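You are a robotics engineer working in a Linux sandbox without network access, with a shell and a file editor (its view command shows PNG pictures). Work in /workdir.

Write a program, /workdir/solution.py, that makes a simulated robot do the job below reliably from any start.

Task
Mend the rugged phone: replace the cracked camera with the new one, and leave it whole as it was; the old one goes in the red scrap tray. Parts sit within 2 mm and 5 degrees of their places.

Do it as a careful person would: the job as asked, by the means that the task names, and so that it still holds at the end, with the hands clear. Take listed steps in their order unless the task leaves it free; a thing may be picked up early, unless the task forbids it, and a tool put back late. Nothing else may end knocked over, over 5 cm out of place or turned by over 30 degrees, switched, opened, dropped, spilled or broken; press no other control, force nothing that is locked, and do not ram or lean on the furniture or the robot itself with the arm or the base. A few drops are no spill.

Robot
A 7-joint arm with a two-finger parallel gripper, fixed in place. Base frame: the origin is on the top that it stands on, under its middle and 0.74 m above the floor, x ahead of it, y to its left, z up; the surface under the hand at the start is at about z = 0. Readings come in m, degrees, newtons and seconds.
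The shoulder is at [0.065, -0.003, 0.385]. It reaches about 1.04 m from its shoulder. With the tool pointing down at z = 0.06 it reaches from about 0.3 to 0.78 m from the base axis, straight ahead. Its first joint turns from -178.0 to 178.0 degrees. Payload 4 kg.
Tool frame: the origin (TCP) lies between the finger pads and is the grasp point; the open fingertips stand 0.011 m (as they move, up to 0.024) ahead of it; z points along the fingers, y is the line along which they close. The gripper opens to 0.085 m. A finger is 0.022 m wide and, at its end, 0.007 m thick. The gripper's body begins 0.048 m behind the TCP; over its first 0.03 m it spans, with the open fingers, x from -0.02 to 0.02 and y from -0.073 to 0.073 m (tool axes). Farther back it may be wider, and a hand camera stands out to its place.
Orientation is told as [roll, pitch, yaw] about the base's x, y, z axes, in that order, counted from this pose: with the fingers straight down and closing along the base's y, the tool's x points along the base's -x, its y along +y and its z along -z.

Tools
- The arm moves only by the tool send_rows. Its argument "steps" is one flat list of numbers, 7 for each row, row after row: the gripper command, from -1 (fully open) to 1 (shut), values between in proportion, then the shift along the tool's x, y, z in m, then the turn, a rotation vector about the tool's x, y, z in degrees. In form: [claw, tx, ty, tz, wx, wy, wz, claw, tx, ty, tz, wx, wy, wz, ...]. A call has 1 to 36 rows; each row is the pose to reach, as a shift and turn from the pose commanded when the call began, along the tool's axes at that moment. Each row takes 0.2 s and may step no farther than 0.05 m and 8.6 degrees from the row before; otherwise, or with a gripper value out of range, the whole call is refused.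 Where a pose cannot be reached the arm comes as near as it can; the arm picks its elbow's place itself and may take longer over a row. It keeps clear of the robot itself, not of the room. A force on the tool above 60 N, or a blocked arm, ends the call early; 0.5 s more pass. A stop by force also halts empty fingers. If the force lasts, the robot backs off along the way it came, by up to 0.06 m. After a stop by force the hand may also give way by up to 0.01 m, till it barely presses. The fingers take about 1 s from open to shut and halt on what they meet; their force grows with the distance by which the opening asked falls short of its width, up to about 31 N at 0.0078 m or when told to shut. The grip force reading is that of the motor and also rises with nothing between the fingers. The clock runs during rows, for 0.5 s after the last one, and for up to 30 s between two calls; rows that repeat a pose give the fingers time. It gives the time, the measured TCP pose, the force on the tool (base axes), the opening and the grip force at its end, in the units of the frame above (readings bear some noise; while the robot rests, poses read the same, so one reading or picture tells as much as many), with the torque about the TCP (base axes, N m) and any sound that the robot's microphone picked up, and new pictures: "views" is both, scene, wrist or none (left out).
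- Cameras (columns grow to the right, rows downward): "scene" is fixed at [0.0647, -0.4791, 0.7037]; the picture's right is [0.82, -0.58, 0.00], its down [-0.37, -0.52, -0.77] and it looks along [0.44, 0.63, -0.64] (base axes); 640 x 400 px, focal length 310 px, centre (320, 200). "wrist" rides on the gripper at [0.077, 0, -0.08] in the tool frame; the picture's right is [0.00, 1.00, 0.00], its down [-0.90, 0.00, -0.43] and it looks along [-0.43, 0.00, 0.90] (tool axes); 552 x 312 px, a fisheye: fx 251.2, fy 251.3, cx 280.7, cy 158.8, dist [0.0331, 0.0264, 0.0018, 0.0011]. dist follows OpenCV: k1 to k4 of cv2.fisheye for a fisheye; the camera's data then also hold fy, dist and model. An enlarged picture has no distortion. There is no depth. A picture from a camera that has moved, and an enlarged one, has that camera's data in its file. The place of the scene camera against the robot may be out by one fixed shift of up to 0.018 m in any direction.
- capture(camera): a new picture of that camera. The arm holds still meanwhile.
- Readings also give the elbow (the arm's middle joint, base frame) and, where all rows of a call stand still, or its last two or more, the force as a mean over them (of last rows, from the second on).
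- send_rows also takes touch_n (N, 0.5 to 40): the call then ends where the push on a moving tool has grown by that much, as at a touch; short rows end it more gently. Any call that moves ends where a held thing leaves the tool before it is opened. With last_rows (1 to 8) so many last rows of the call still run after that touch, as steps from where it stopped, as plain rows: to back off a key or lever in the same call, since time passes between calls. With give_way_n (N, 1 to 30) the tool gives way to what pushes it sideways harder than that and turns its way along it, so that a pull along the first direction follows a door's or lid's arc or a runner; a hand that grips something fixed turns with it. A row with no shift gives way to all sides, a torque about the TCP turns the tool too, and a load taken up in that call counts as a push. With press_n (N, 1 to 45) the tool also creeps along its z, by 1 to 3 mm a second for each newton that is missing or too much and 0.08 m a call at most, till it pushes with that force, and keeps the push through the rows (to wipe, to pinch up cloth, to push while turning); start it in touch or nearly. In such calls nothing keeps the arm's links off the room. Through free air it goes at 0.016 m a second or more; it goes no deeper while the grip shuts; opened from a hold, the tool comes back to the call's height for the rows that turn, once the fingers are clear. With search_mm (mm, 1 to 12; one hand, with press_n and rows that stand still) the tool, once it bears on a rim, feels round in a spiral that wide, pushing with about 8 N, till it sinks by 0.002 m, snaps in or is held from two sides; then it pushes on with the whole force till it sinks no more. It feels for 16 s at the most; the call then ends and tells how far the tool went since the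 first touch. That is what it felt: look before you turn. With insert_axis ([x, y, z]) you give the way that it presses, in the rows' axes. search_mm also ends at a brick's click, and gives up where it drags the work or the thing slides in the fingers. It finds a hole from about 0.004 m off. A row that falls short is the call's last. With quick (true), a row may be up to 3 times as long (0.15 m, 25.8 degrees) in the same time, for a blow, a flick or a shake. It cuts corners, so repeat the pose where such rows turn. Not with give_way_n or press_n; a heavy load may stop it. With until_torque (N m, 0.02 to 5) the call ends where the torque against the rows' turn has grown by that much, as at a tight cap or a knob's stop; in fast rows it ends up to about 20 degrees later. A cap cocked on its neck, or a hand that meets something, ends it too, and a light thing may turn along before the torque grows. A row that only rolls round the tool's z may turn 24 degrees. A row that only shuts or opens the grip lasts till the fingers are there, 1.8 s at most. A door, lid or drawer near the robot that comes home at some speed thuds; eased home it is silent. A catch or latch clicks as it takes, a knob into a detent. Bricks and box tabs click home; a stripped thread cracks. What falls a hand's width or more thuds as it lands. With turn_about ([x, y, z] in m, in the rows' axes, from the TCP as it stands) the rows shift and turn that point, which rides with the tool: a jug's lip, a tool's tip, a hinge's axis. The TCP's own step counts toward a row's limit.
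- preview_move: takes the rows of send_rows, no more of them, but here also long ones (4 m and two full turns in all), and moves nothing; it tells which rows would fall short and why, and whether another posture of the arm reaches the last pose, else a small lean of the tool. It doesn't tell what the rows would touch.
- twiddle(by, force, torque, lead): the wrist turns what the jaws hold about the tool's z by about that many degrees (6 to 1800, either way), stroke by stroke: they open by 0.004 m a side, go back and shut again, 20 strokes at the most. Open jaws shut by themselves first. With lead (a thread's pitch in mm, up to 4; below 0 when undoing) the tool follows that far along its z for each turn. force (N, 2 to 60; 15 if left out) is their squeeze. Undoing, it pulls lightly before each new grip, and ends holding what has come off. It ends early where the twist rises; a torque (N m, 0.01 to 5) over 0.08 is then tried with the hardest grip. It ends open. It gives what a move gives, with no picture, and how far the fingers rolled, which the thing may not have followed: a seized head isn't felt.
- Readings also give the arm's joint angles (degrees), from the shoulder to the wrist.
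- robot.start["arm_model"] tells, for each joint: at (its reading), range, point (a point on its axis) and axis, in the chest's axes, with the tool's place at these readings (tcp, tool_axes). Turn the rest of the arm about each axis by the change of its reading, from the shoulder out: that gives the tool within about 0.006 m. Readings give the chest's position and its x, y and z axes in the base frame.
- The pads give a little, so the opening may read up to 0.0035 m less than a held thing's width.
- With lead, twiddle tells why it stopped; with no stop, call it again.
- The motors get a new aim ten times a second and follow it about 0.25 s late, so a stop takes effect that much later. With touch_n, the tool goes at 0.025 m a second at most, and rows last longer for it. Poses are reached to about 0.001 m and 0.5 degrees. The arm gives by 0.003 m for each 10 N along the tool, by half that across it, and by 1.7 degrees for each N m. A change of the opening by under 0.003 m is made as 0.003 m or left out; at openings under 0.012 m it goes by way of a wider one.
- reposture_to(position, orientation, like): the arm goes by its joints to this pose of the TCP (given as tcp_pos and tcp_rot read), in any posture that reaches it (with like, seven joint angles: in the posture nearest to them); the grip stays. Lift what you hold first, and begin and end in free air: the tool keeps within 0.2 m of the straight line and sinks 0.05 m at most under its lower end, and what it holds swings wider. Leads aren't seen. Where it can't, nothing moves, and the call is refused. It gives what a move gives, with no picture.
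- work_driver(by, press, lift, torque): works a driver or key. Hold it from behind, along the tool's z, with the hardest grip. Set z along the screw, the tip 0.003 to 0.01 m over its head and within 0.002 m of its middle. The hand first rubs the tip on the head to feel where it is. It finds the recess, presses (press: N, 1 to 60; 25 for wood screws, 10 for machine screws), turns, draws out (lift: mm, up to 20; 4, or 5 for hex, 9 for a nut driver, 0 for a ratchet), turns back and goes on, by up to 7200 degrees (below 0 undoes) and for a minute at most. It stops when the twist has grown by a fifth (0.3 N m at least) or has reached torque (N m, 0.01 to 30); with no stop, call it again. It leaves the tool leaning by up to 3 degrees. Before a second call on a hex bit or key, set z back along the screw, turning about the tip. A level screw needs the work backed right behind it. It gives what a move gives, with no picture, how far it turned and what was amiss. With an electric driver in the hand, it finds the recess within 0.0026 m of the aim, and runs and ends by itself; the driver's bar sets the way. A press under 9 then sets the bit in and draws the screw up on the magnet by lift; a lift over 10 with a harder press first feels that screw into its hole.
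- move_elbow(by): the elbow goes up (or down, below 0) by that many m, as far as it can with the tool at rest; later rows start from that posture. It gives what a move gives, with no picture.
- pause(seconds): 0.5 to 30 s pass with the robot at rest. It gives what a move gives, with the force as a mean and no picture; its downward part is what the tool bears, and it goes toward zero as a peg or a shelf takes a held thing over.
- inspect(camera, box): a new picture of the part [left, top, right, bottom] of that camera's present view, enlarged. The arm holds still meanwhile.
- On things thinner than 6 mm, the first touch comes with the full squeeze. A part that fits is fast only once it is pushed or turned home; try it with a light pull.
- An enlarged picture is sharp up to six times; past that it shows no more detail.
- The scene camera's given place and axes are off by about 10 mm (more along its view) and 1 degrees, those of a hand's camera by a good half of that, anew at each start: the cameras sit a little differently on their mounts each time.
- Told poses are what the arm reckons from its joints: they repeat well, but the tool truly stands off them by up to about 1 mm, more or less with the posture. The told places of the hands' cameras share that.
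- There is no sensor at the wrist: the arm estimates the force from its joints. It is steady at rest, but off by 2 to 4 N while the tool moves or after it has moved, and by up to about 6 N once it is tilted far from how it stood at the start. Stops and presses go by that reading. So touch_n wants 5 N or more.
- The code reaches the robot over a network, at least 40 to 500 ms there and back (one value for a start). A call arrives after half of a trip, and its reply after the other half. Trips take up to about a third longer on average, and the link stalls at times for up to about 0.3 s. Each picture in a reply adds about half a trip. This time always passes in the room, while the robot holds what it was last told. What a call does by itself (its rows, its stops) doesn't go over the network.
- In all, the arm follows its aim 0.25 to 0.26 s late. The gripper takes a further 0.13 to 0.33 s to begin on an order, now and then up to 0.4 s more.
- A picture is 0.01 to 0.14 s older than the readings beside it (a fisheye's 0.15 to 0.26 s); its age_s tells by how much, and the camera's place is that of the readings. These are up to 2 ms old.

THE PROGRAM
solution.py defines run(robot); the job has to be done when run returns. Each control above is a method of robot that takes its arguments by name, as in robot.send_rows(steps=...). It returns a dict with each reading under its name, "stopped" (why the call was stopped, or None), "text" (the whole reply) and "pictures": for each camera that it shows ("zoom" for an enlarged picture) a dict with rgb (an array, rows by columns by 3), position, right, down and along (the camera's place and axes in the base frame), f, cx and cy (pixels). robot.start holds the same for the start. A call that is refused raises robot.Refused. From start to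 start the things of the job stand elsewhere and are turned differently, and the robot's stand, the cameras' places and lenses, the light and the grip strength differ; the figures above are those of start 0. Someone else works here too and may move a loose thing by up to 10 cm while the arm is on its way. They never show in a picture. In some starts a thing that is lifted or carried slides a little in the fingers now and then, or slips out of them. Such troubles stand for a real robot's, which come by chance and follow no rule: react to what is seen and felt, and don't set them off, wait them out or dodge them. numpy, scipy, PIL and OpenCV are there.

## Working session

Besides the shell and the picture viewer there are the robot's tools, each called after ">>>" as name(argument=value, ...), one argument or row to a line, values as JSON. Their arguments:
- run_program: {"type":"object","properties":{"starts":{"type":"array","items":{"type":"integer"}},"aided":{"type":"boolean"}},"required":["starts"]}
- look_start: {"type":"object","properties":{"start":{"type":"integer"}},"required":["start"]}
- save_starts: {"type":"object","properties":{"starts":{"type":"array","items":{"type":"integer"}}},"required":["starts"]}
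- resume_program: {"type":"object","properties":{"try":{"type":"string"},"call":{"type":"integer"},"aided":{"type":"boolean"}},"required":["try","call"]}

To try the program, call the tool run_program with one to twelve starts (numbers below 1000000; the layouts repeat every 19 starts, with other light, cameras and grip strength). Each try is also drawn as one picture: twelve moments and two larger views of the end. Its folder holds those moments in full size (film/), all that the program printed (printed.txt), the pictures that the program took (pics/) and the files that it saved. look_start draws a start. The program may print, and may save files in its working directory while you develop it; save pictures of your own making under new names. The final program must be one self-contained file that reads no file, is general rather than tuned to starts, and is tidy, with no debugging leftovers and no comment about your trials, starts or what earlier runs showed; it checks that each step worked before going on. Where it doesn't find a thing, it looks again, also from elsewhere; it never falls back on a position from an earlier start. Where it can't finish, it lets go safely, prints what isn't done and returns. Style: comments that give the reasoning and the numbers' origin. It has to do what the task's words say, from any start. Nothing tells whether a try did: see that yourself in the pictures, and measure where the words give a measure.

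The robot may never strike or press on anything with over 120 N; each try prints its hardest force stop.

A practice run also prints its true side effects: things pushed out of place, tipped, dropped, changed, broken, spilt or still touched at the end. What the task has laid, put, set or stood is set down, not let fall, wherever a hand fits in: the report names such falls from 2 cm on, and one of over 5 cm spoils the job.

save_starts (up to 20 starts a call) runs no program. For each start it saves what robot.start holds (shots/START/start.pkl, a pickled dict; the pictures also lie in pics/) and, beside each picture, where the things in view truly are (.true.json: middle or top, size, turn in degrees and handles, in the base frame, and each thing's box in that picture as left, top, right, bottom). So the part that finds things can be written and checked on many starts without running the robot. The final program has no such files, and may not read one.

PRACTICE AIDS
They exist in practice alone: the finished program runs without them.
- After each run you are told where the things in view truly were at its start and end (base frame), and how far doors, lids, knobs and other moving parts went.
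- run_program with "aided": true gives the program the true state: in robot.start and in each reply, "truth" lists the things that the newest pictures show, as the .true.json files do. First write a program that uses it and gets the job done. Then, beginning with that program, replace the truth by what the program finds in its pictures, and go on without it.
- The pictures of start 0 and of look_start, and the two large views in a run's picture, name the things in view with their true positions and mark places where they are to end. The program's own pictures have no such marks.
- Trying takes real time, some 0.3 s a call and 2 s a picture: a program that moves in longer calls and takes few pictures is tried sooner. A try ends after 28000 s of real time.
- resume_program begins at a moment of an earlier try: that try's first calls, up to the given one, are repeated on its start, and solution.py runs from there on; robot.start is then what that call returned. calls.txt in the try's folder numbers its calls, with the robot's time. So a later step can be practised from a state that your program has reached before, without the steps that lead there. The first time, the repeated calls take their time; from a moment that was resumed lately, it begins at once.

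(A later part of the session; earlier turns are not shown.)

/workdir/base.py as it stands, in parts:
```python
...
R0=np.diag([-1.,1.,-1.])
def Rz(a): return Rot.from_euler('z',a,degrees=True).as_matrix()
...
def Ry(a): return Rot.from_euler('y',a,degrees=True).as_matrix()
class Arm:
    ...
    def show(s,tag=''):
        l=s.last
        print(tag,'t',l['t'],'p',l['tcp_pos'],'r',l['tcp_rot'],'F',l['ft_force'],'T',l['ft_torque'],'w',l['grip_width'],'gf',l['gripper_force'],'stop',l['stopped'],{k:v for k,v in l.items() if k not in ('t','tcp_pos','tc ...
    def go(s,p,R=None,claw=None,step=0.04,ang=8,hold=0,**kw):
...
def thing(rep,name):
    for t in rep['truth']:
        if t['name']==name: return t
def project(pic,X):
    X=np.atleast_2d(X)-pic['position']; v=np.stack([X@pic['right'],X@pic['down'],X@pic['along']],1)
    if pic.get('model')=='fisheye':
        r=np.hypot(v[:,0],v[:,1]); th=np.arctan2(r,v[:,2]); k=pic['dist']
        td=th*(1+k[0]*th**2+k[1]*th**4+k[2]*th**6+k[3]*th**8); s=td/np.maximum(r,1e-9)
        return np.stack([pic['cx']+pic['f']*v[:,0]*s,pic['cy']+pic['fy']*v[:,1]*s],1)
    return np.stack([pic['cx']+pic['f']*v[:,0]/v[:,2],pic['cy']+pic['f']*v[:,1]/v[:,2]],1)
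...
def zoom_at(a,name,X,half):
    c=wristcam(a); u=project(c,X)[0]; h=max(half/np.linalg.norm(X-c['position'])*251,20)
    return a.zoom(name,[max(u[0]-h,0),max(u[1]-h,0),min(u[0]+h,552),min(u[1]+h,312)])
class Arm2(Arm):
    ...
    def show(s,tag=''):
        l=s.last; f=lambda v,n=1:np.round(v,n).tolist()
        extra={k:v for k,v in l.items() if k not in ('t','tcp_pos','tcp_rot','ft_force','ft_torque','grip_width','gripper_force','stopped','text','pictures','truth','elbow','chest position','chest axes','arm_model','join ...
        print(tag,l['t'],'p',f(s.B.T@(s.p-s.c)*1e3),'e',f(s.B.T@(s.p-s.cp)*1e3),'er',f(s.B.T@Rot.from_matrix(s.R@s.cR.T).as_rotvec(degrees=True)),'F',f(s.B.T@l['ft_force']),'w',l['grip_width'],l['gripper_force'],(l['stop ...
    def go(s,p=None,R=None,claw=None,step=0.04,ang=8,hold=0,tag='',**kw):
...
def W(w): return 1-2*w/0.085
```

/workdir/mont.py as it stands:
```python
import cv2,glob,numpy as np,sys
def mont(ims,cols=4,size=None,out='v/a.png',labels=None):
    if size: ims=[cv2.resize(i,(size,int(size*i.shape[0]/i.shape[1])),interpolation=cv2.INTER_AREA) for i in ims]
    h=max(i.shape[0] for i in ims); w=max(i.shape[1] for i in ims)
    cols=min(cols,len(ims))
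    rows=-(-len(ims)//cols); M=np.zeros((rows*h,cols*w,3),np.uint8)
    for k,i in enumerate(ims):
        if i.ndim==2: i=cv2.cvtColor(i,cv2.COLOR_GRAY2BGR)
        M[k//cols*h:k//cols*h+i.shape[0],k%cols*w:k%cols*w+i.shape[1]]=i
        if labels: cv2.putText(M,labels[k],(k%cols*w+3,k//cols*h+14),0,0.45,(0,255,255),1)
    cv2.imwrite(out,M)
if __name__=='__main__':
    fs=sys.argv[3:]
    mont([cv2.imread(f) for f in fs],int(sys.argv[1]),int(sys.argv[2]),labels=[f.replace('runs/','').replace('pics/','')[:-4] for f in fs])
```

>>> resume_program(
  try="runs/008_start8",
  call=119,
  aided=true,
)

```text
start 8: the program ran to its end; ended at 226 s after 61 calls; force stops 0; side effects: none; picture: runs/009_start8/film.png
truly, at the start (base frame, m): clamped phone middle [0.515, 0.258, 0.019], turned -141.0 degrees; new camera middle [0.625, 0.288, 0.017], turned -141.0 degrees; camera guard middle [0.539, 0.228, 0.031], turned -141.0 degrees; rugged cover middle [0.515, 0.258, 0.032], turned -141.0 degrees; scrap top [0.423, 0.133, 0.009], turned -141.0 degrees; green job board middle [0.515, 0.258, 0.007], turned -141.0 degrees; red scrap tray middle [0.423, 0.133, 0.015], turned -141.0 degrees; leaflet middle [0.751, 0.123, 0.133], turned -144.0 degrees; long battery middle [0.377, 0.019, 0.016], turned -135.0 degrees
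truly, at the end (base frame, m): clamped phone middle [0.515, 0.258, 0.019], turned -141.0 degrees; new camera middle [0.539, 0.229, 0.03], turned -141.0 degrees; camera guard middle [0.539, 0.229, 0.031], turned -141.0 degrees; rugged cover middle [0.515, 0.258, 0.033], turned -141.0 degrees; cracked camera middle [0.424, 0.133, 0.012], turned -141.0 degrees; scrap top [0.423, 0.133, 0.009], turned -141.0 degrees; green job board middle [0.515, 0.258, 0.007], turned -141.0 degrees; red scrap tray middle [0.423, 0.133, 0.015], turned -141.0 degrees; leaflet middle [0.751, 0.123, 0.133], turned -144.0 degrees; long battery middle [0.377, 0.019, 0.016], turned -135.0 degrees; new screen middle [0.272, 0.018, 0.016], turned -135.0 degrees; red silicone pad middle [0.376, -0.086, 0.017], turned -135.0 degrees; parts board middle [0.311, -0.047, 0.007], turned -135.0 degrees; blue silicone pad middle [0.209, -0.046, 0.016], turned -135.0 degrees
ull 207.8 p [-0.1, 0.7, 49.8] e [-0.1, 0.7, -1.9] er [0.2, -0.0, -0.1] F [2.9, 4.1, -4.0] w 0.058 29.7  
pull 208.7 p [-0.2, 0.4, 49.6] e [-0.2, 0.4, -2.4] er [0.2, -0.0, -0.1] F [2.8, 3.9, -3.9] w 0.058 29.8  
pull 209.5 p [-0.2, 0.4, 49.6] e [-0.2, 0.4, -2.7] er [0.2, -0.0, -0.1] F [2.7, 3.8, -3.9] w 0.058 29.2  
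pull 210.4 p [-0.2, 0.3, 49.6] e [-0.2, 0.3, -3.0] er [0.1, -0.0, -0.1] F [2.3, 3.3, -5.4] w 0.058 29.5  
pull 211.2 p [-0.2, 0.3, 49.6] e [-0.2, 0.3, -3.3] er [0.1, -0.0, -0.1] F [2.3, 3.2, -5.3] w 0.058 29.4  
pull 212.0 p [-0.2, 0.3, 49.6] e [-0.2, 0.3, -3.6] er [0.1, -0.0, -0.1] F [2.2, 3.0, -5.3] w 0.058 29.7  
pull 212.9 p [-0.2, 0.2, 49.6] e [-0.2, 0.2, -3.9] er [0.1, -0.0, -0.1] F [2.4, 3.9, -7.2] w 0.058 29.4  
pull 214.0 p [-0.3, 0.1, 49.6] e [-0.3, 0.1, -4.2] er [0.1, -0.0, -0.1] F [2.3, 3.8, -7.2] w 0.058 29.4  
pull 214.9 p [-0.3, 0.1, 49.6] e [-0.3, 0.1, -4.5] er [0.1, -0.0, -0.1] F [2.2, 3.7, -7.1] w 0.058 29.2  
pull 215.7 p [-0.4, 0.0, 49.6] e [-0.4, 0.0, -4.8] er [0.1, -0.0, -0.1] F [2.5, 4.5, -9.2] w 0.058 29.0  
pull 216.6 p [-0.4, 0.0, 49.6] e [-0.4, 0.0, -5.1] er [0.1, -0.0, -0.1] F [2.4, 4.5, -9.1] w 0.058 29.0  
pull 217.4 p [-0.3, -0.1, 49.6] e [-0.3, -0.1, -5.4] er [0.1, -0.0, -0.1] F [2.4, 4.4, -9.1] w 0.058 29.4  
pull 218.2 p [-0.3, -0.1, 49.7] e [-0.3, -0.1, -5.6] er [0.1, -0.0, -0.1] F [2.6, 5.2, -11.0] w 0.058 29.1  
 219.1 p [-0.3, -0.1, 49.6] e [-0.3, -0.1, -0.9] er [0.1, -0.1, -0.1] F [1.9, 1.7, -2.6] w 0.058 29.8  
press 221.9 p [-0.2, 0.3, 44.5] e [-0.2, 0.3, -6.0] er [-0.2, -0.1, -0.1] F [0.7, -9.2, 30.0] w 0.058 30.2  {'mean force': [-5.68, -5.55, 24.59]}
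t: 221.9
tcp_pos: [0.5151, 0.2584, 0.0445]
tcp_rot: [-0.2, -0.1, -51.1]
ft_force: [-6.7, -6.3, 30.0]
mean force: [-5.68, -5.55, 24.59]
ft_torque: [-0.1, 0.42, 0.0]
grip_width: 0.058
gripper_force: 30.2
joint angles: [19.9, 58.3, -16.2, 89.5, 24.1, 35.9, 80.3]
elbow: [0.3981, 0.116, 0.607]
joints allow a turn about the tool's z of: [320.0, -120.0]
chest position: [-0.0, 0.0, 0.3846]
chest axes: [[1.0, 0.0, 0.0005], [0.0, 1.0, 0.0003], [-0.0005, -0.0003, 1.0]]
still 222.8 p [-0.3, 0.5, 44.5] e [-0.0, 0.1, 0.0] er [-0.2, -0.1, -0.1] F [0.7, -8.9, 29.8] w 0.058 30.0  {'mean force': [-6.63, -6.25, 29.92]}
x 223.6 p [-0.2, 0.5, 44.5] e [-0.2, 0.5, -4.5] er [-0.2, -0.1, -0.1] F [0.5, -4.3, 21.4] w 0.058 29.6  
 226.2 p [-0.4, 0.6, 45.7] e [-0.4, 0.6, -3.3] er [-0.2, 0.0, -0.1] F [1.4, -0.1, -0.4] w 0.0752 0.1  {'mean force': [0.93, -1.07, -0.32], 'heard': 'pop'}
```

```bash
cd /workdir; d=$(ls -d runs/* | tail -1); grep -E '^(touch|push|\[)' $d/printed.txt | cut -c1-620; tail -1 $d/calls.txt
```

```text
push 161.6 p [38.3, 0.5, 52.6] e [0.3, 0.5, 7.2] er [0.1, -0.0, -0.0] F [-0.4, -2.6, 12.2] w 0.0336 29.8  
push 162.4 p [38.2, 0.6, 52.6] e [0.2, 0.6, 8.2] er [0.1, -0.0, -0.0] F [-0.6, -3.3, 14.0] w 0.0336 29.9  
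push 163.3 p [38.2, 0.7, 52.5] e [0.2, 0.7, 9.1] er [0.1, -0.0, -0.0] F [-0.7, -4.1, 15.9] w 0.0336 30.1  
push 164.1 p [38.1, 0.4, 51.3] e [0.1, 0.4, 8.9] er [0.1, -0.0, -0.0] F [-0.7, -5.3, 17.1] w 0.0336 29.7  {'heard': 'snap'}
push 181.7 p [-0.4, 0.7, 50.6] e [-0.4, 0.7, 1.6] er [0.2, 0.0, 0.0] F [-0.0, -0.4, 4.4] w 0.058 29.9  
push 182.6 p [-0.3, 0.8, 50.6] e [-0.3, 0.8, 2.6] er [0.2, 0.0, 0.0] F [-0.1, -0.2, 4.6] w 0.058 29.6  
push 183.4 p [-0.3, 0.8, 50.5] e [-0.3, 0.8, 3.5] er [0.3, -0.0, -0.0] F [-0.7, -0.4, 7.4] w 0.058 29.4  
push 184.3 p [-0.2, 0.8, 50.5] e [-0.2, 0.8, 4.5] er [0.3, -0.0, -0.0] F [-0.7, -1.1, 9.7] w 0.058 29.7  
push 185.1 p [-0.2, 0.9, 50.5] e [-0.2, 0.9, 5.5] er [0.3, -0.0, -0.0] F [-0.8, -0.9, 9.5] w 0.058 29.7  
push 185.9 p [-0.1, 1.0, 50.5] e [-0.1, 1.0, 6.5] er [0.3, -0.0, -0.0] F [-0.9, -1.9, 11.6] w 0.058 29.6  
push 186.8 p [-0.1, 1.1, 50.4] e [-0.1, 1.1, 7.4] er [0.3, -0.0, -0.0] F [0.0, -3.1, 13.7] w 0.058 29.4  
push 187.6 p [-0.1, 1.0, 50.3] e [-0.1, 1.0, 8.3] er [0.3, -0.0, -0.0] F [-1.1, -3.2, 15.4] w 0.058 29.4  
push 188.5 p [-0.2, 1.0, 50.3] e [-0.2, 1.0, 9.3] er [0.2, 0.0, 0.0] F [-1.1, -3.7, 17.3] w 0.058 30.2  
push 189.3 p [-0.1, 1.1, 50.3] e [-0.1, 1.1, 10.3] er [0.2, 0.0, 0.0] F [-1.2, -4.3, 19.3] w 0.058 29.7  
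push 190.2 p [-0.1, 1.2, 50.3] e [-0.1, 1.2, 11.3] er [0.2, 0.0, 0.0] F [-1.3, -5.0, 21.0] w 0.058 29.8  
push 191.0 p [-0.1, 1.3, 50.2] e [-0.1, 1.3, 12.2] er [0.2, 0.0, 0.0] F [-1.3, -5.5, 23.2] w 0.058 29.8  
push 191.9 p [-0.1, 1.3, 50.0] e [-0.1, 1.3, 13.0] er [0.1, -0.0, -0.0] F [-1.4, -5.8, 24.7] w 0.058 30.0  
push 192.8 p [0.1, 0.9, 49.1] e [0.1, 0.9, 13.1] er [0.4, -0.1, 0.0] F [-0.8, -6.1, 25.9] w 0.058 29.4  {'heard': 'snap'}
[{'name': 'new camera', 'centre': [0.54, 0.229, 0.03], 'size': [0.026, 0.013, 0.005], 'yaw': -141.0, 'tilt': 0, 'foot_top_z': [0.027, 0.033]}, {'name': 'camera guard', 'centre': [0.54, 0.229, 0.031], 'size': [0.034, 0.021, 0.007], 'yaw': -141.0, 'tilt': 0, 'foot_top_z': [0.027, 0.035]}, {'name': 'rugged cover', 'centre': [0.516, 0.258, 0.032], 'size': [0.058, 0.122, 0.01], 'yaw': -141.0, 'tilt': 0, 'foot_top_z': [0.027, 0.037]}, {'name': 'cracked camera', 'centre': [0.424, 0.133, 0.012], 'size': [0.026, 0.013, 0.005], 'yaw': -141.0, 'tilt': 0, 'foot_top_z': [0.009, 0.014]}]
180 226.2 s send_rows
```

```bash
cd /workdir; cat > t1.py <<'EOF'
import pickle,numpy as np,cv2
from base import *
from mont import mont
for s in range(0,19,3):
    d=pickle.load(open(f'shots/{s}/start.pkl','rb')); w=d['pictures']['wrist']
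    R=Rot.from_euler('xyz',d['tcp_rot'],degrees=True).as_matrix()@R0
    print(np.round(R.T@(w['position']-d['tcp_pos'])*1e3,1),np.round(R.T@w['along'],4),w['cx'],w['cy'],w['dist'], d['arm_model']['point'][0])
def rect(f,c,yaw,cx,z,half,res):
    pic=pickle.load(open(f,'rb'))['pictures']['zoom']; B=Rz(yaw+90)
    g=np.arange(-half,half,res); Y,X=np.meshgrid(g,g+cx)
    P=np.stack([X,Y,X*0+z],-1).reshape(-1,3)@B.T/1e3+[c[0],c[1],0]
    u=project(pic,P).reshape(len(g),len(g),2).astype(np.float32)
    im=cv2.remap(pic['rgb'][...,::-1],u,None,cv2.INTER_CUBIC)
    return im
c=(0.515,0.258)
mont([rect('runs/006_start8/in.pkl',c,-141,0,32,90,.2),rect('runs/009_start8/kd.pkl',c,-141,0,37,90,.2),rect('runs/006_start8/in3.pkl',c,-141,38,35,45,.1),rect('runs/007_start8/c2.pkl',c,-141,38,28.5,45,.1)],2)
EOF
python3 t1.py
```

```text
[ 75.9   0.5 -80.2] [-4.297e-01 -3.000e-04  9.030e-01] 280.7 158.8 [0.0331 0.0264 0.0018 0.0011] [0.06, 0.0, -0.1283]
[ 77.5   0.9 -80. ] [-0.4314 -0.001   0.9022] 280.7 158.8 [0.0331 0.0264 0.0018 0.0011] [0.06, 0.0, -0.1283]
[ 75.7   0.4 -80.2] [-4.310e-01  3.000e-04  9.024e-01] 280.7 158.8 [0.0331 0.0264 0.0018 0.0011] [0.06, 0.0, -0.1283]
[ 75.8  -0.  -80.1] [-0.4298  0.0013  0.9029] 280.7 158.8 [0.0331 0.0264 0.0018 0.0011] [0.06, 0.0, -0.1283]
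[ 76.6  -0.9 -80.1] [-4.320e-01 -1.000e-04  9.019e-01] 280.7 158.8 [0.0331 0.0264 0.0018 0.0011] [0.06, 0.0, -0.1283]
[ 78.2   0.1 -80.5] [-0.4304 -0.0012  0.9028] 280.7 158.8 [0.0331 0.0264 0.0018 0.0011] [0.06, 0.0, -0.1283]
[ 78.    0.5 -80. ] [-0.4316 -0.0012  0.902 ] 280.7 158.8 [0.0331 0.0264 0.0018 0.0011] [0.06, 0.0, -0.1283]
```

View /workdir/v/a.png

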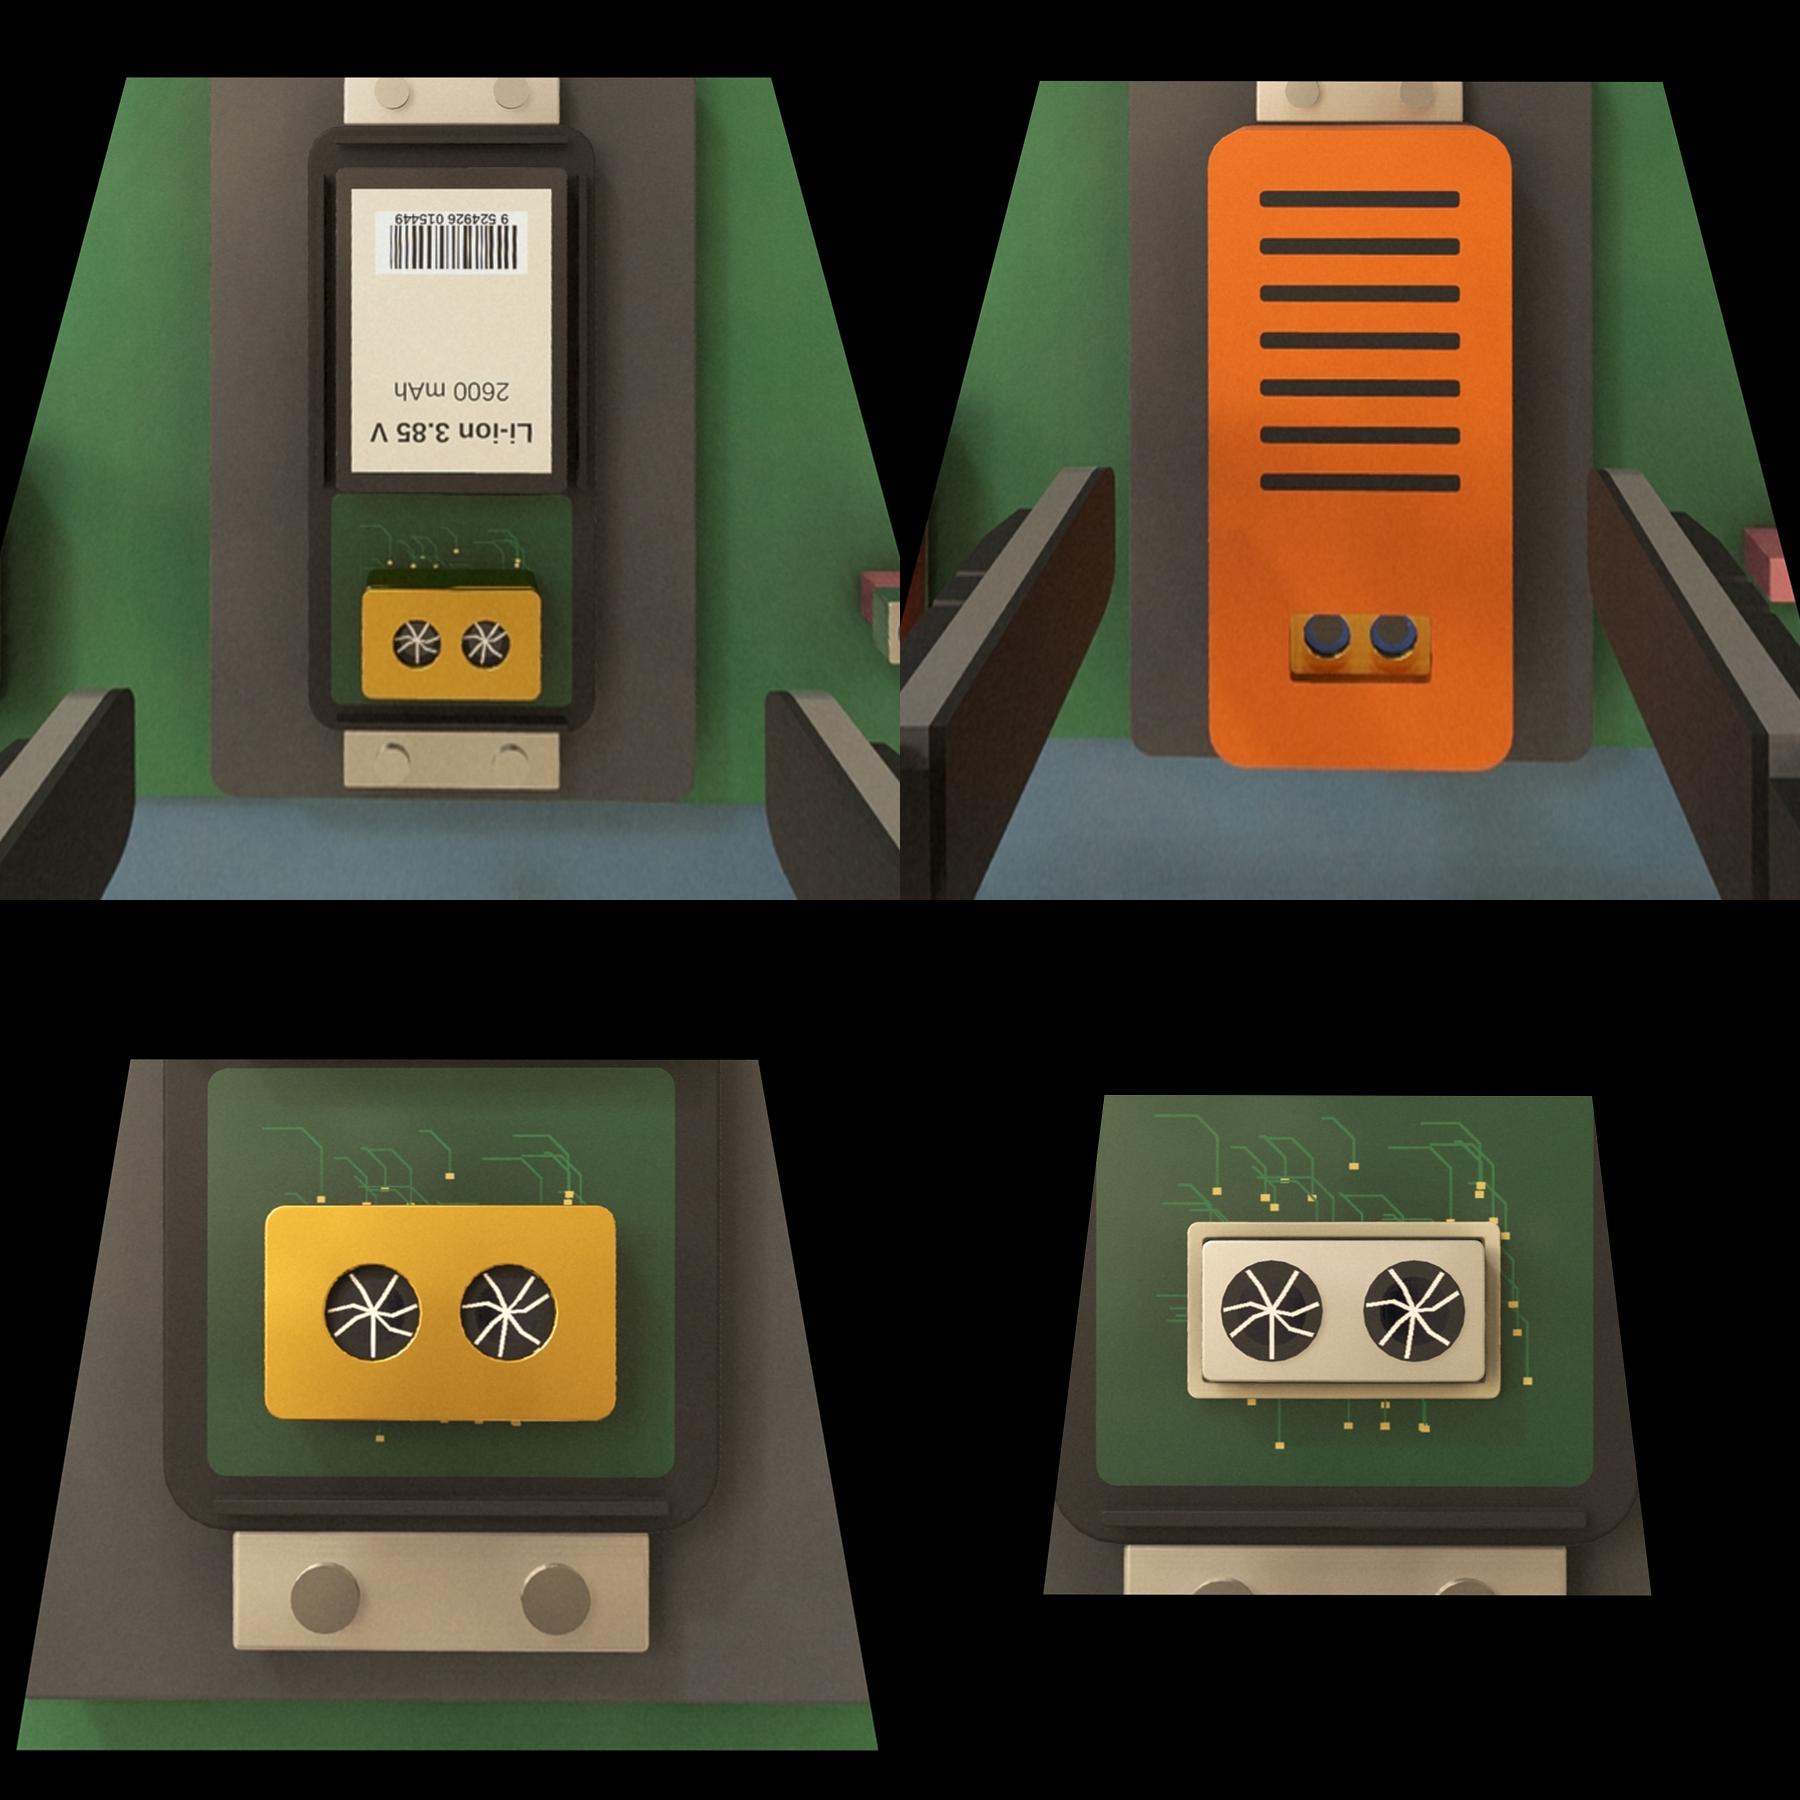

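```bash
cd /workdir; cat > geo.py <<'EOF'
import pickle,numpy as np,cv2
from scipy.spatial.transform import Rotation as Rot
from scipy.optimize import least_squares
from mont import mont
def T(p=(0,0,0),r=(0,0,0)):
    M=np.eye(4); M[:3,:3]=Rot.from_rotvec(r,degrees=True).as_matrix(); M[:3,3]=p; return M
def rect(cx,cy,lx,ly,z,r,sides='nfLR',n=24):
    P=[];N=[];t=np.linspace(-1,1,n)
    for s,(ax,sg) in dict(n=(0,-1),f=(0,1),L=(1,1),R=(1,-1)).items():
        if s not in sides: continue
        if ax==0: P.append(np.c_[cx+sg*lx/2+0*t,cy+t*(ly/2-r),z+0*t]); N.append(np.tile([sg,0,0],(n,1)))
        else: P.append(np.c_[cx+t*(lx/2-r),cy+sg*ly/2+0*t,z+0*t]); N.append(np.tile([0,sg,0],(n,1)))
    return np.vstack(P),np.vstack(N)*1.
def circ(cx,cy,r,z,a0=0,a1=360,n=36):
    a=np.radians(np.linspace(a0,a1,n,endpoint=False)); N=np.c_[np.cos(a),np.sin(a),0*a]
    return N*r+[cx,cy,z],N
def dark(f): return f[0],-f[1]
G=dict(sx=-21,sp=9,sw=3,sl=38,sz=37.3,kw=58,kl=122,kz=37,wl=13,ww=27,
 lx=-22,ll=54,lw=38,lz=32,ly=0,gl=20.6,gw=33.6,gz=34.6,gr=4.7,gs=6.5,cl=13,cw=26,cz=32.2,cr=4.6,cs=6.5,crz=32.7,
 fl=16.8,fw=29.8,fz=28.7,fil=13.8,fiw=26.8,mx=67.5,ml=12,mw=42,mz=31,bias=0,fs=1,
 hx=0,hy=0,hz=4,ha=0,hb=0,hc=0,px=0,py=0,pa=0)
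def feats(g,names):
    F=[]
    for n in names:
        if n=='k':
            for i in range(-3,4): F.append(dark(rect(g['sx']+i*g['sp'],0,g['sw'],g['sl'],g['sz'],1.2,n=10)))
            F.append(rect(0,0,g['kl'],g['kw'],g['kz'],10,'fLR')); F.append(dark(rect(38,0,g['wl'],g['ww'],g['kz'],1,'fLR',n=8)))
        if n=='l': F.append(rect(g['lx'],g['ly'],g['ll'],g['lw'],g['lz'],1))
        if n=='g':
            F.append(rect(38,0,g['gl'],g['gw'],g['gz'],3,'fLR'))
            for s in(-1,1): F.append(dark(circ(38,s*g['gs'],g['gr'],g['gz'])))
        if n=='c':
            for s in(-1,1): F.append(dark(circ(38,s*g['cs'],g['cr'],g['crz'],-90,90,18))); F.append(dark(circ(38,s*g['cs'],g['cr'],g['cz'],100,260,18)))
        if n in'fF': F.append(rect(38,0,g['fl'],g['fw'],g['fz'],1.5,'fLR' if n=='F' else 'LR'))
        if n=='F': F.append(dark(rect(38,0,g['fil'],g['fiw'],g['fz'],1,'nLR')))
        if n=='m': F.append(rect(g['mx'],0,g['ml'],g['mw'],g['mz'],1.5,'fLR',n=12))
        if n=='M': F.append(rect(-g['mx'],0,g['ml'],g['mw'],g['mz'],1.5,'nfLR',n=12))
    return np.vstack([f[0] for f in F]),np.vstack([f[1] for f in F])
L=[('006','in','lgmM'),('006','in2','lgm'),('006','in3','gm'),('006','in4','lg'),('006','in5','l'),('006','in6','l'),('007','g0','lgm'),('007','c1','cfm'),('007','c2','cf'),('007','c3','lcf'),('007','g2','lcf'),('007','s1','Fm'),('007','s2','F'),('007','s3','lF'),('008','na','lF'),('008','nd','cfm'),('008','ka','M'),('009','kd','kM')]
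V=[]
for r,n,f in L:
    p=pickle.load(open(f'runs/{r}_start8/{n}.pkl','rb'))['pictures']['zoom']
    M=np.eye(4); M[:3,:3]=Rot.from_matrix(np.c_[p['right'],p['down'],p['along']]).as_matrix(); M[:3,3]=p['position']*1e3
    V.append(dict(p=p,M=M,f=f,red=cv2.GaussianBlur(p['rgb'][...,0].astype(np.float32),(0,0),0.8),n=n))
def proj(v,g,d,P):
    M=np.linalg.inv(T(d[:3])@v['M']@T((g['hx'],g['hy'],g['hz']),np.array((g['ha'],g['hb'],g['hc']))+d[3:]))@T((515,258,0),(0,0,-51))@T((g['px'],g['py'],0),(0,0,g['pa']))
    q=P@M[:3,:3].T+M[:3,3]; return q[:,:2]/q[:,2:]*v['p']['f']*g['fs']+[v['p']['cx']-.5,v['p']['cy']-.5]
def meas(v,g,d,reach):
    P,N=feats(g,v['f']); u=proj(v,g,d,P); t=proj(v,g,d,P+.1*np.cross([0,0,1],N))-u; t/=np.linalg.norm(t,axis=1)[:,None]
    n=np.c_[t[:,1],-t[:,0]]; n*=np.sign(((proj(v,g,d,P+.1*N)-u)*n).sum(1))[:,None]
    s=np.arange(-reach,reach+.1,.5); xy=(u[:,None]+s[None,:,None]*n[:,None]).astype(np.float32)
    pr=cv2.remap(v['red'],xy,None,cv2.INTER_CUBIC,borderMode=cv2.BORDER_REPLICATE); gr=pr[:,:-2]-pr[:,2:]
    k=np.clip((gr*np.exp(-.5*(s[1:-1]/reach)**2)).argmax(1),1,gr.shape[1]-2); i=np.arange(len(k)); a,b,c=gr[i,k-1],gr[i,k],gr[i,k+1]
    off=s[k+1]+.5*np.clip(.5*(a-c)/np.minimum(a-2*b+c,-1e-6),-1,1)
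    ok=(b>5)&(u.min(1)>4)&(u.max(1)<547)
    return u+off[:,None]*n,n,ok
D=np.zeros((len(V),6))
def solve(keys,reach,free,fsc):
    global D
    Ms=[meas(v,G,d,reach) for v,d in zip(V,D)]; x0=np.array([G[k] for k in keys],float)
    def res(x):
        g=dict(G); g.update(zip(keys,x)); Dd=x[len(keys):].reshape(-1,6) if free else D
        R=[(((proj(v,g,d,feats(g,v['f'])[0])-m)*n).sum(1)+g['bias'])[ok] for v,d,(m,n,ok) in zip(V,Dd,Ms)]
        R=np.concatenate(R); R=np.sign(R)*fsc*np.sqrt(np.log1p((R/fsc)**2))
        return np.r_[R,(Dd/[.1,.1,.1,.02,.02,.02]).ravel(),(x[:len(keys)]-x0)*.05]
    r=least_squares(res,np.r_[x0,D.ravel()] if free else x0,max_nfev=8 if free else 25,x_scale='jac')
    G.update(zip(keys,r.x))
    if free: D=r.x[len(keys):].reshape(-1,6)
    print(reach,np.median(abs(r.fun)))
H=['hx','hy','hz','ha','hb','hc','px','py','pa']
for r in (30,15,8): solve(H,r,False,r/6)
K=[k for k in G if k not in('kz','fs','cz','kl')]
for r in (10,6,3): solve(K,r,False,r/6)
print({k:round(float(v),2) for k,v in G.items()})
solve(K+['fs'],3,True,.5)
print({k:round(float(v),3) for k,v in G.items()}); print(np.round(D[:,:3],2).tolist())
ims=[]
for v,d in zip(V,D):
    im=v['p']['rgb'][...,::-1].copy()
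    for u in proj(v,G,d,feats(G,v['f'])[0]): cv2.circle(im,tuple(np.round(u*16).astype(int).tolist()),12,(255,0,255),-1,cv2.LINE_AA,4)
    ims.append(im)
mont([ims[i] for i in (0,1,7,11,15,17)],3)
EOF
time python3 geo.py
```

```text
30 1.9790612046851477
15 1.5000984154668267
8 1.1475061706906673
10 0.5952901368923877
6 0.44094821083331004
3 0.35210884701613065
{'sx': 126.73, 'sp': 33.74, 'sw': 12.4, 'sl': 142.64, 'sz': -258.67, 'kw': 54.08, 'kl': 122.0, 'kz': 37.0, 'wl': 13.97, 'ww': 23.99, 'lx': -20.86, 'll': 53.61, 'lw': 37.8, 'lz': 32.39, 'ly': 0.02, 'gl': 20.79, 'gw': 33.43, 'gz': 33.84, 'gr': 4.64, 'gs': 6.48, 'cl': 13.0, 'cw': 26.0, 'cz': 32.2, 'cr': 4.62, 'cs': 6.45, 'crz': 32.84, 'fl': 16.82, 'fw': 29.6, 'fz': 27.97, 'fil': 13.73, 'fiw': 26.44, 'mx': 67.52, 'ml': 12.15, 'mw': 41.92, 'mz': 28.55, 'bias': 0.36, 'fs': 1.0, 'hx': 2.43, 'hy': -0.1, 'hz': 6.82, 'ha': -0.36, 'hb': -1.32, 'hc': -0.24, 'px': -0.59, 'py': -0.34, 'pa': -0.26}
3 0.1797139092341436
{'sx': 134.6, 'sp': 35.097, 'sw': 12.853, 'sl': 148.528, 'sz': -277.13, 'kw': 55.123, 'kl': 122.0, 'kz': 37.0, 'wl': 13.665, 'ww': 24.787, 'lx': -20.902, 'll': 53.794, 'lw': 37.872, 'lz': 32.735, 'ly': 0.082, 'gl': 20.649, 'gw': 33.448, 'gz': 34.089, 'gr': 4.623, 'gs': 6.492, 'cl': 13.0, 'cw': 26.0, 'cz': 32.2, 'cr': 4.641, 'cs': 6.481, 'crz': 32.81, 'fl': 16.532, 'fw': 29.637, 'fz': 28.471, 'fil': 14.006, 'fiw': 26.69, 'mx': 67.62, 'ml': 12.106, 'mw': 42.018, 'mz': 28.604, 'bias': 0.332, 'fs': 1.005, 'hx': 2.254, 'hy': 0.478, 'hz': 5.914, 'ha': -0.187, 'hb': -1.281, 'hc': 0.023, 'px': -0.501, 'py': -0.294, 'pa': -0.494}
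[[0.08, 0.07, 0.03], [0.15, -0.17, 0.0], [-0.0, 0.12, 0.03], [0.08, 0.14, 0.02], [0.04, -0.01, 0.02], [-0.04, 0.02, 0.05], [0.05, 0.08, -0.04], [0.02, 0.12, -0.21], [-0.09, -0.19, -0.03], [-0.02, 0.1, -0.18], [0.25, 0.08, 0.13], [-0.16, -0.07, 0.07], [-0.15, -0.03, 0.02], [-0.02, -0.13, 0.07], [0.17, 0.04, 0.02], [-0.14, -0.03, 0.05], [-0.09, -0.11, 0.01], [-0.13, -0.02, -0.09]]
real	0m35.446s
user	0m47.440s
sys	0m0.255s
```

View /workdir/v/a.png

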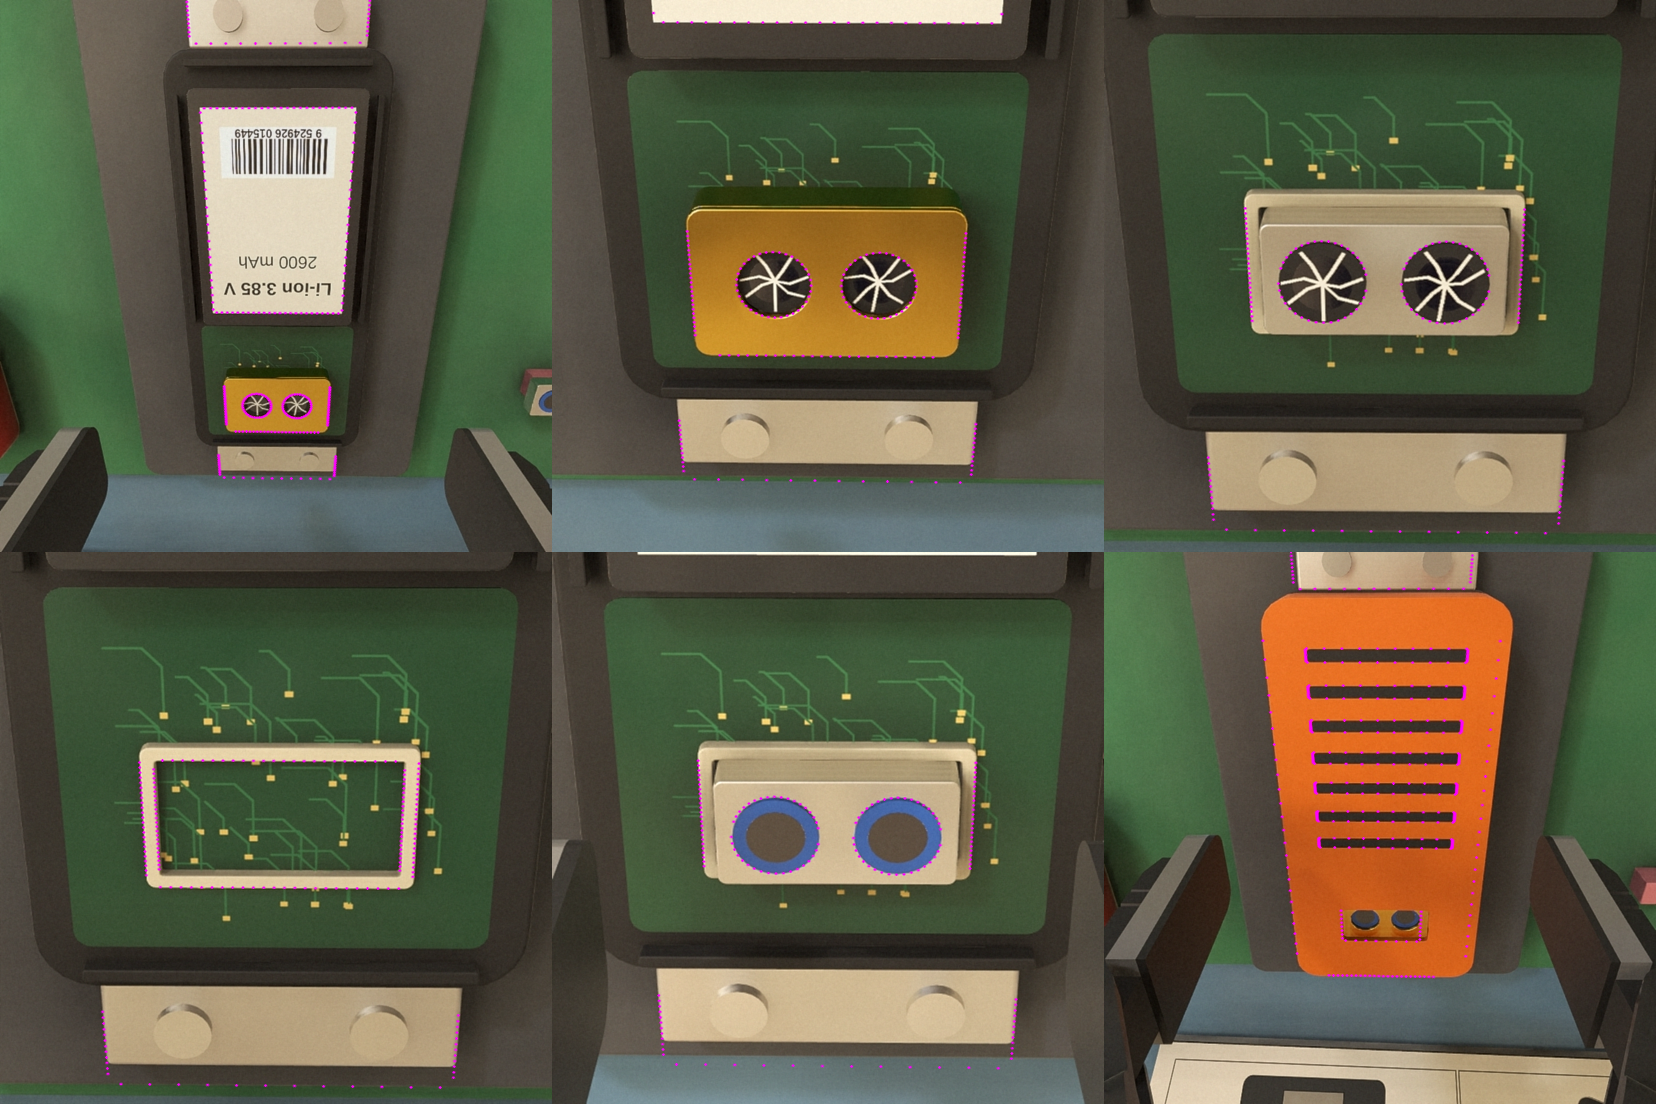

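```bash
cd /workdir; cat base.py > solution.py; cat >> solution.py <<'EOF'
def run(robot):
    a=Arm2(robot); show=a.show; a.show=lambda tag='': show(tag) if tag else None
    ph=thing(robot.start,'clamped phone'); c=np.array(ph['centre']); yaw=ph['yaw']+90
    B=Rz(yaw); a.B=B; a.c=c*[1,1,0]
    def P(x,y,z): return np.array([c[0],c[1],0])+B@np.array([x,y,z])
    def views(n,x0,half):
        for i,(x,y,z,yw,pt) in enumerate([(0.02,0,0.075,0,0),(0.075,0,0.09,0,0),(0.01,0.0,0.075,0,-15),(0.0,-0.03,0.08,-90,0),(-0.03,0,0.075,-180,0),(0.03,-0.03,0.12,-45,0)]):
            a.go(P(x0+x,y,z),B@Rz(yw)@Ry(pt)@R0,hold=3,claw=-1)
            zoom_at(a,f'{n}{i}',P(x0,0,0.033),half)
        a.go(P(0.02,0,0.08),B@R0)
    def touch(x,y,w,tag):
        a.go(P(x,y,0.07),claw=W(w),hold=4)
        a.go(P(x,y,0.035),step=0.001,touch_n=6,tag=tag)
        a.go(P(x,y,0.07))
    a.go(P(0,0,0.15),B@R0)
    views('k',0,0.075)
    touch(0.02,0,0.013,'cover')
    touch(0.0,0,0.07,'plate')
    a.go(P(0.0,0,0.07),B@R0,claw=-0.75,hold=4)
    a.go(P(0.0,0,0.0485),step=0.01,hold=2)
    a.go(claw=1,hold=1)
    for i in range(1,16):
        a.go(P(0,0,0.0485+0.001*i),tag='pull')
        if a.last.get('heard'): break
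    a.go(P(0,0,0.07))
    a.go(P(-0.17,0.0,0.07),step=0.02)
    a.go(P(-0.17,0.0,0.03),step=0.02)
    a.go(P(-0.17,0.0,0.015),step=0.001,touch_n=6,tag='down')
    a.go(claw=W(0.07),hold=1)
    a.go(P(-0.17,0.0,0.08),claw=-1)
    views('g',0,0.075)
    touch(0.038,0,0.013,'guard')
    touch(-0.02,0,0.013,'battery')
    touch(0.038,0,0.04,'deck')
    a.go(P(0.038,0,0.052),step=0.005,hold=2)
    a.go(claw=1,hold=1)
    a.go(P(0.038,0,0.07),step=0.002)
    a.go(P(-0.04,-0.11,0.07),step=0.02)
    a.go(P(-0.04,-0.11,0.036),step=0.02)
    a.go(P(-0.04,-0.11,0.02),step=0.001,touch_n=6,tag='down')
    a.go(claw=W(0.045),hold=1)
    a.go(P(-0.04,-0.11,0.07))
    views('c',0.03,0.04)
    touch(0.038,0,0.013,'lens')
    touch(0.038,0,0.0235,'body')
    touch(0.038,0,0.028,'frame')
    a.go(P(0.038,0,0.07),B@R0,claw=W(0.036),hold=4)
    a.go(P(0.038,0,0.0535),step=0.005,hold=2)
    a.go(claw=1,hold=1)
    a.go(P(0.038,0,0.07),step=0.002)
    a.go(P(0.04,-0.15,0.07),step=0.02)
    a.go(P(0.04,-0.15,0.042),step=0.02)
    a.go(P(0.04,-0.15,0.02),step=0.001,touch_n=6,tag='down')
    a.go(claw=W(0.036),hold=1)
    a.go(P(0.04,-0.15,0.07))
    views('s',0.03,0.04)
EOF
```

```text
(no output)
```

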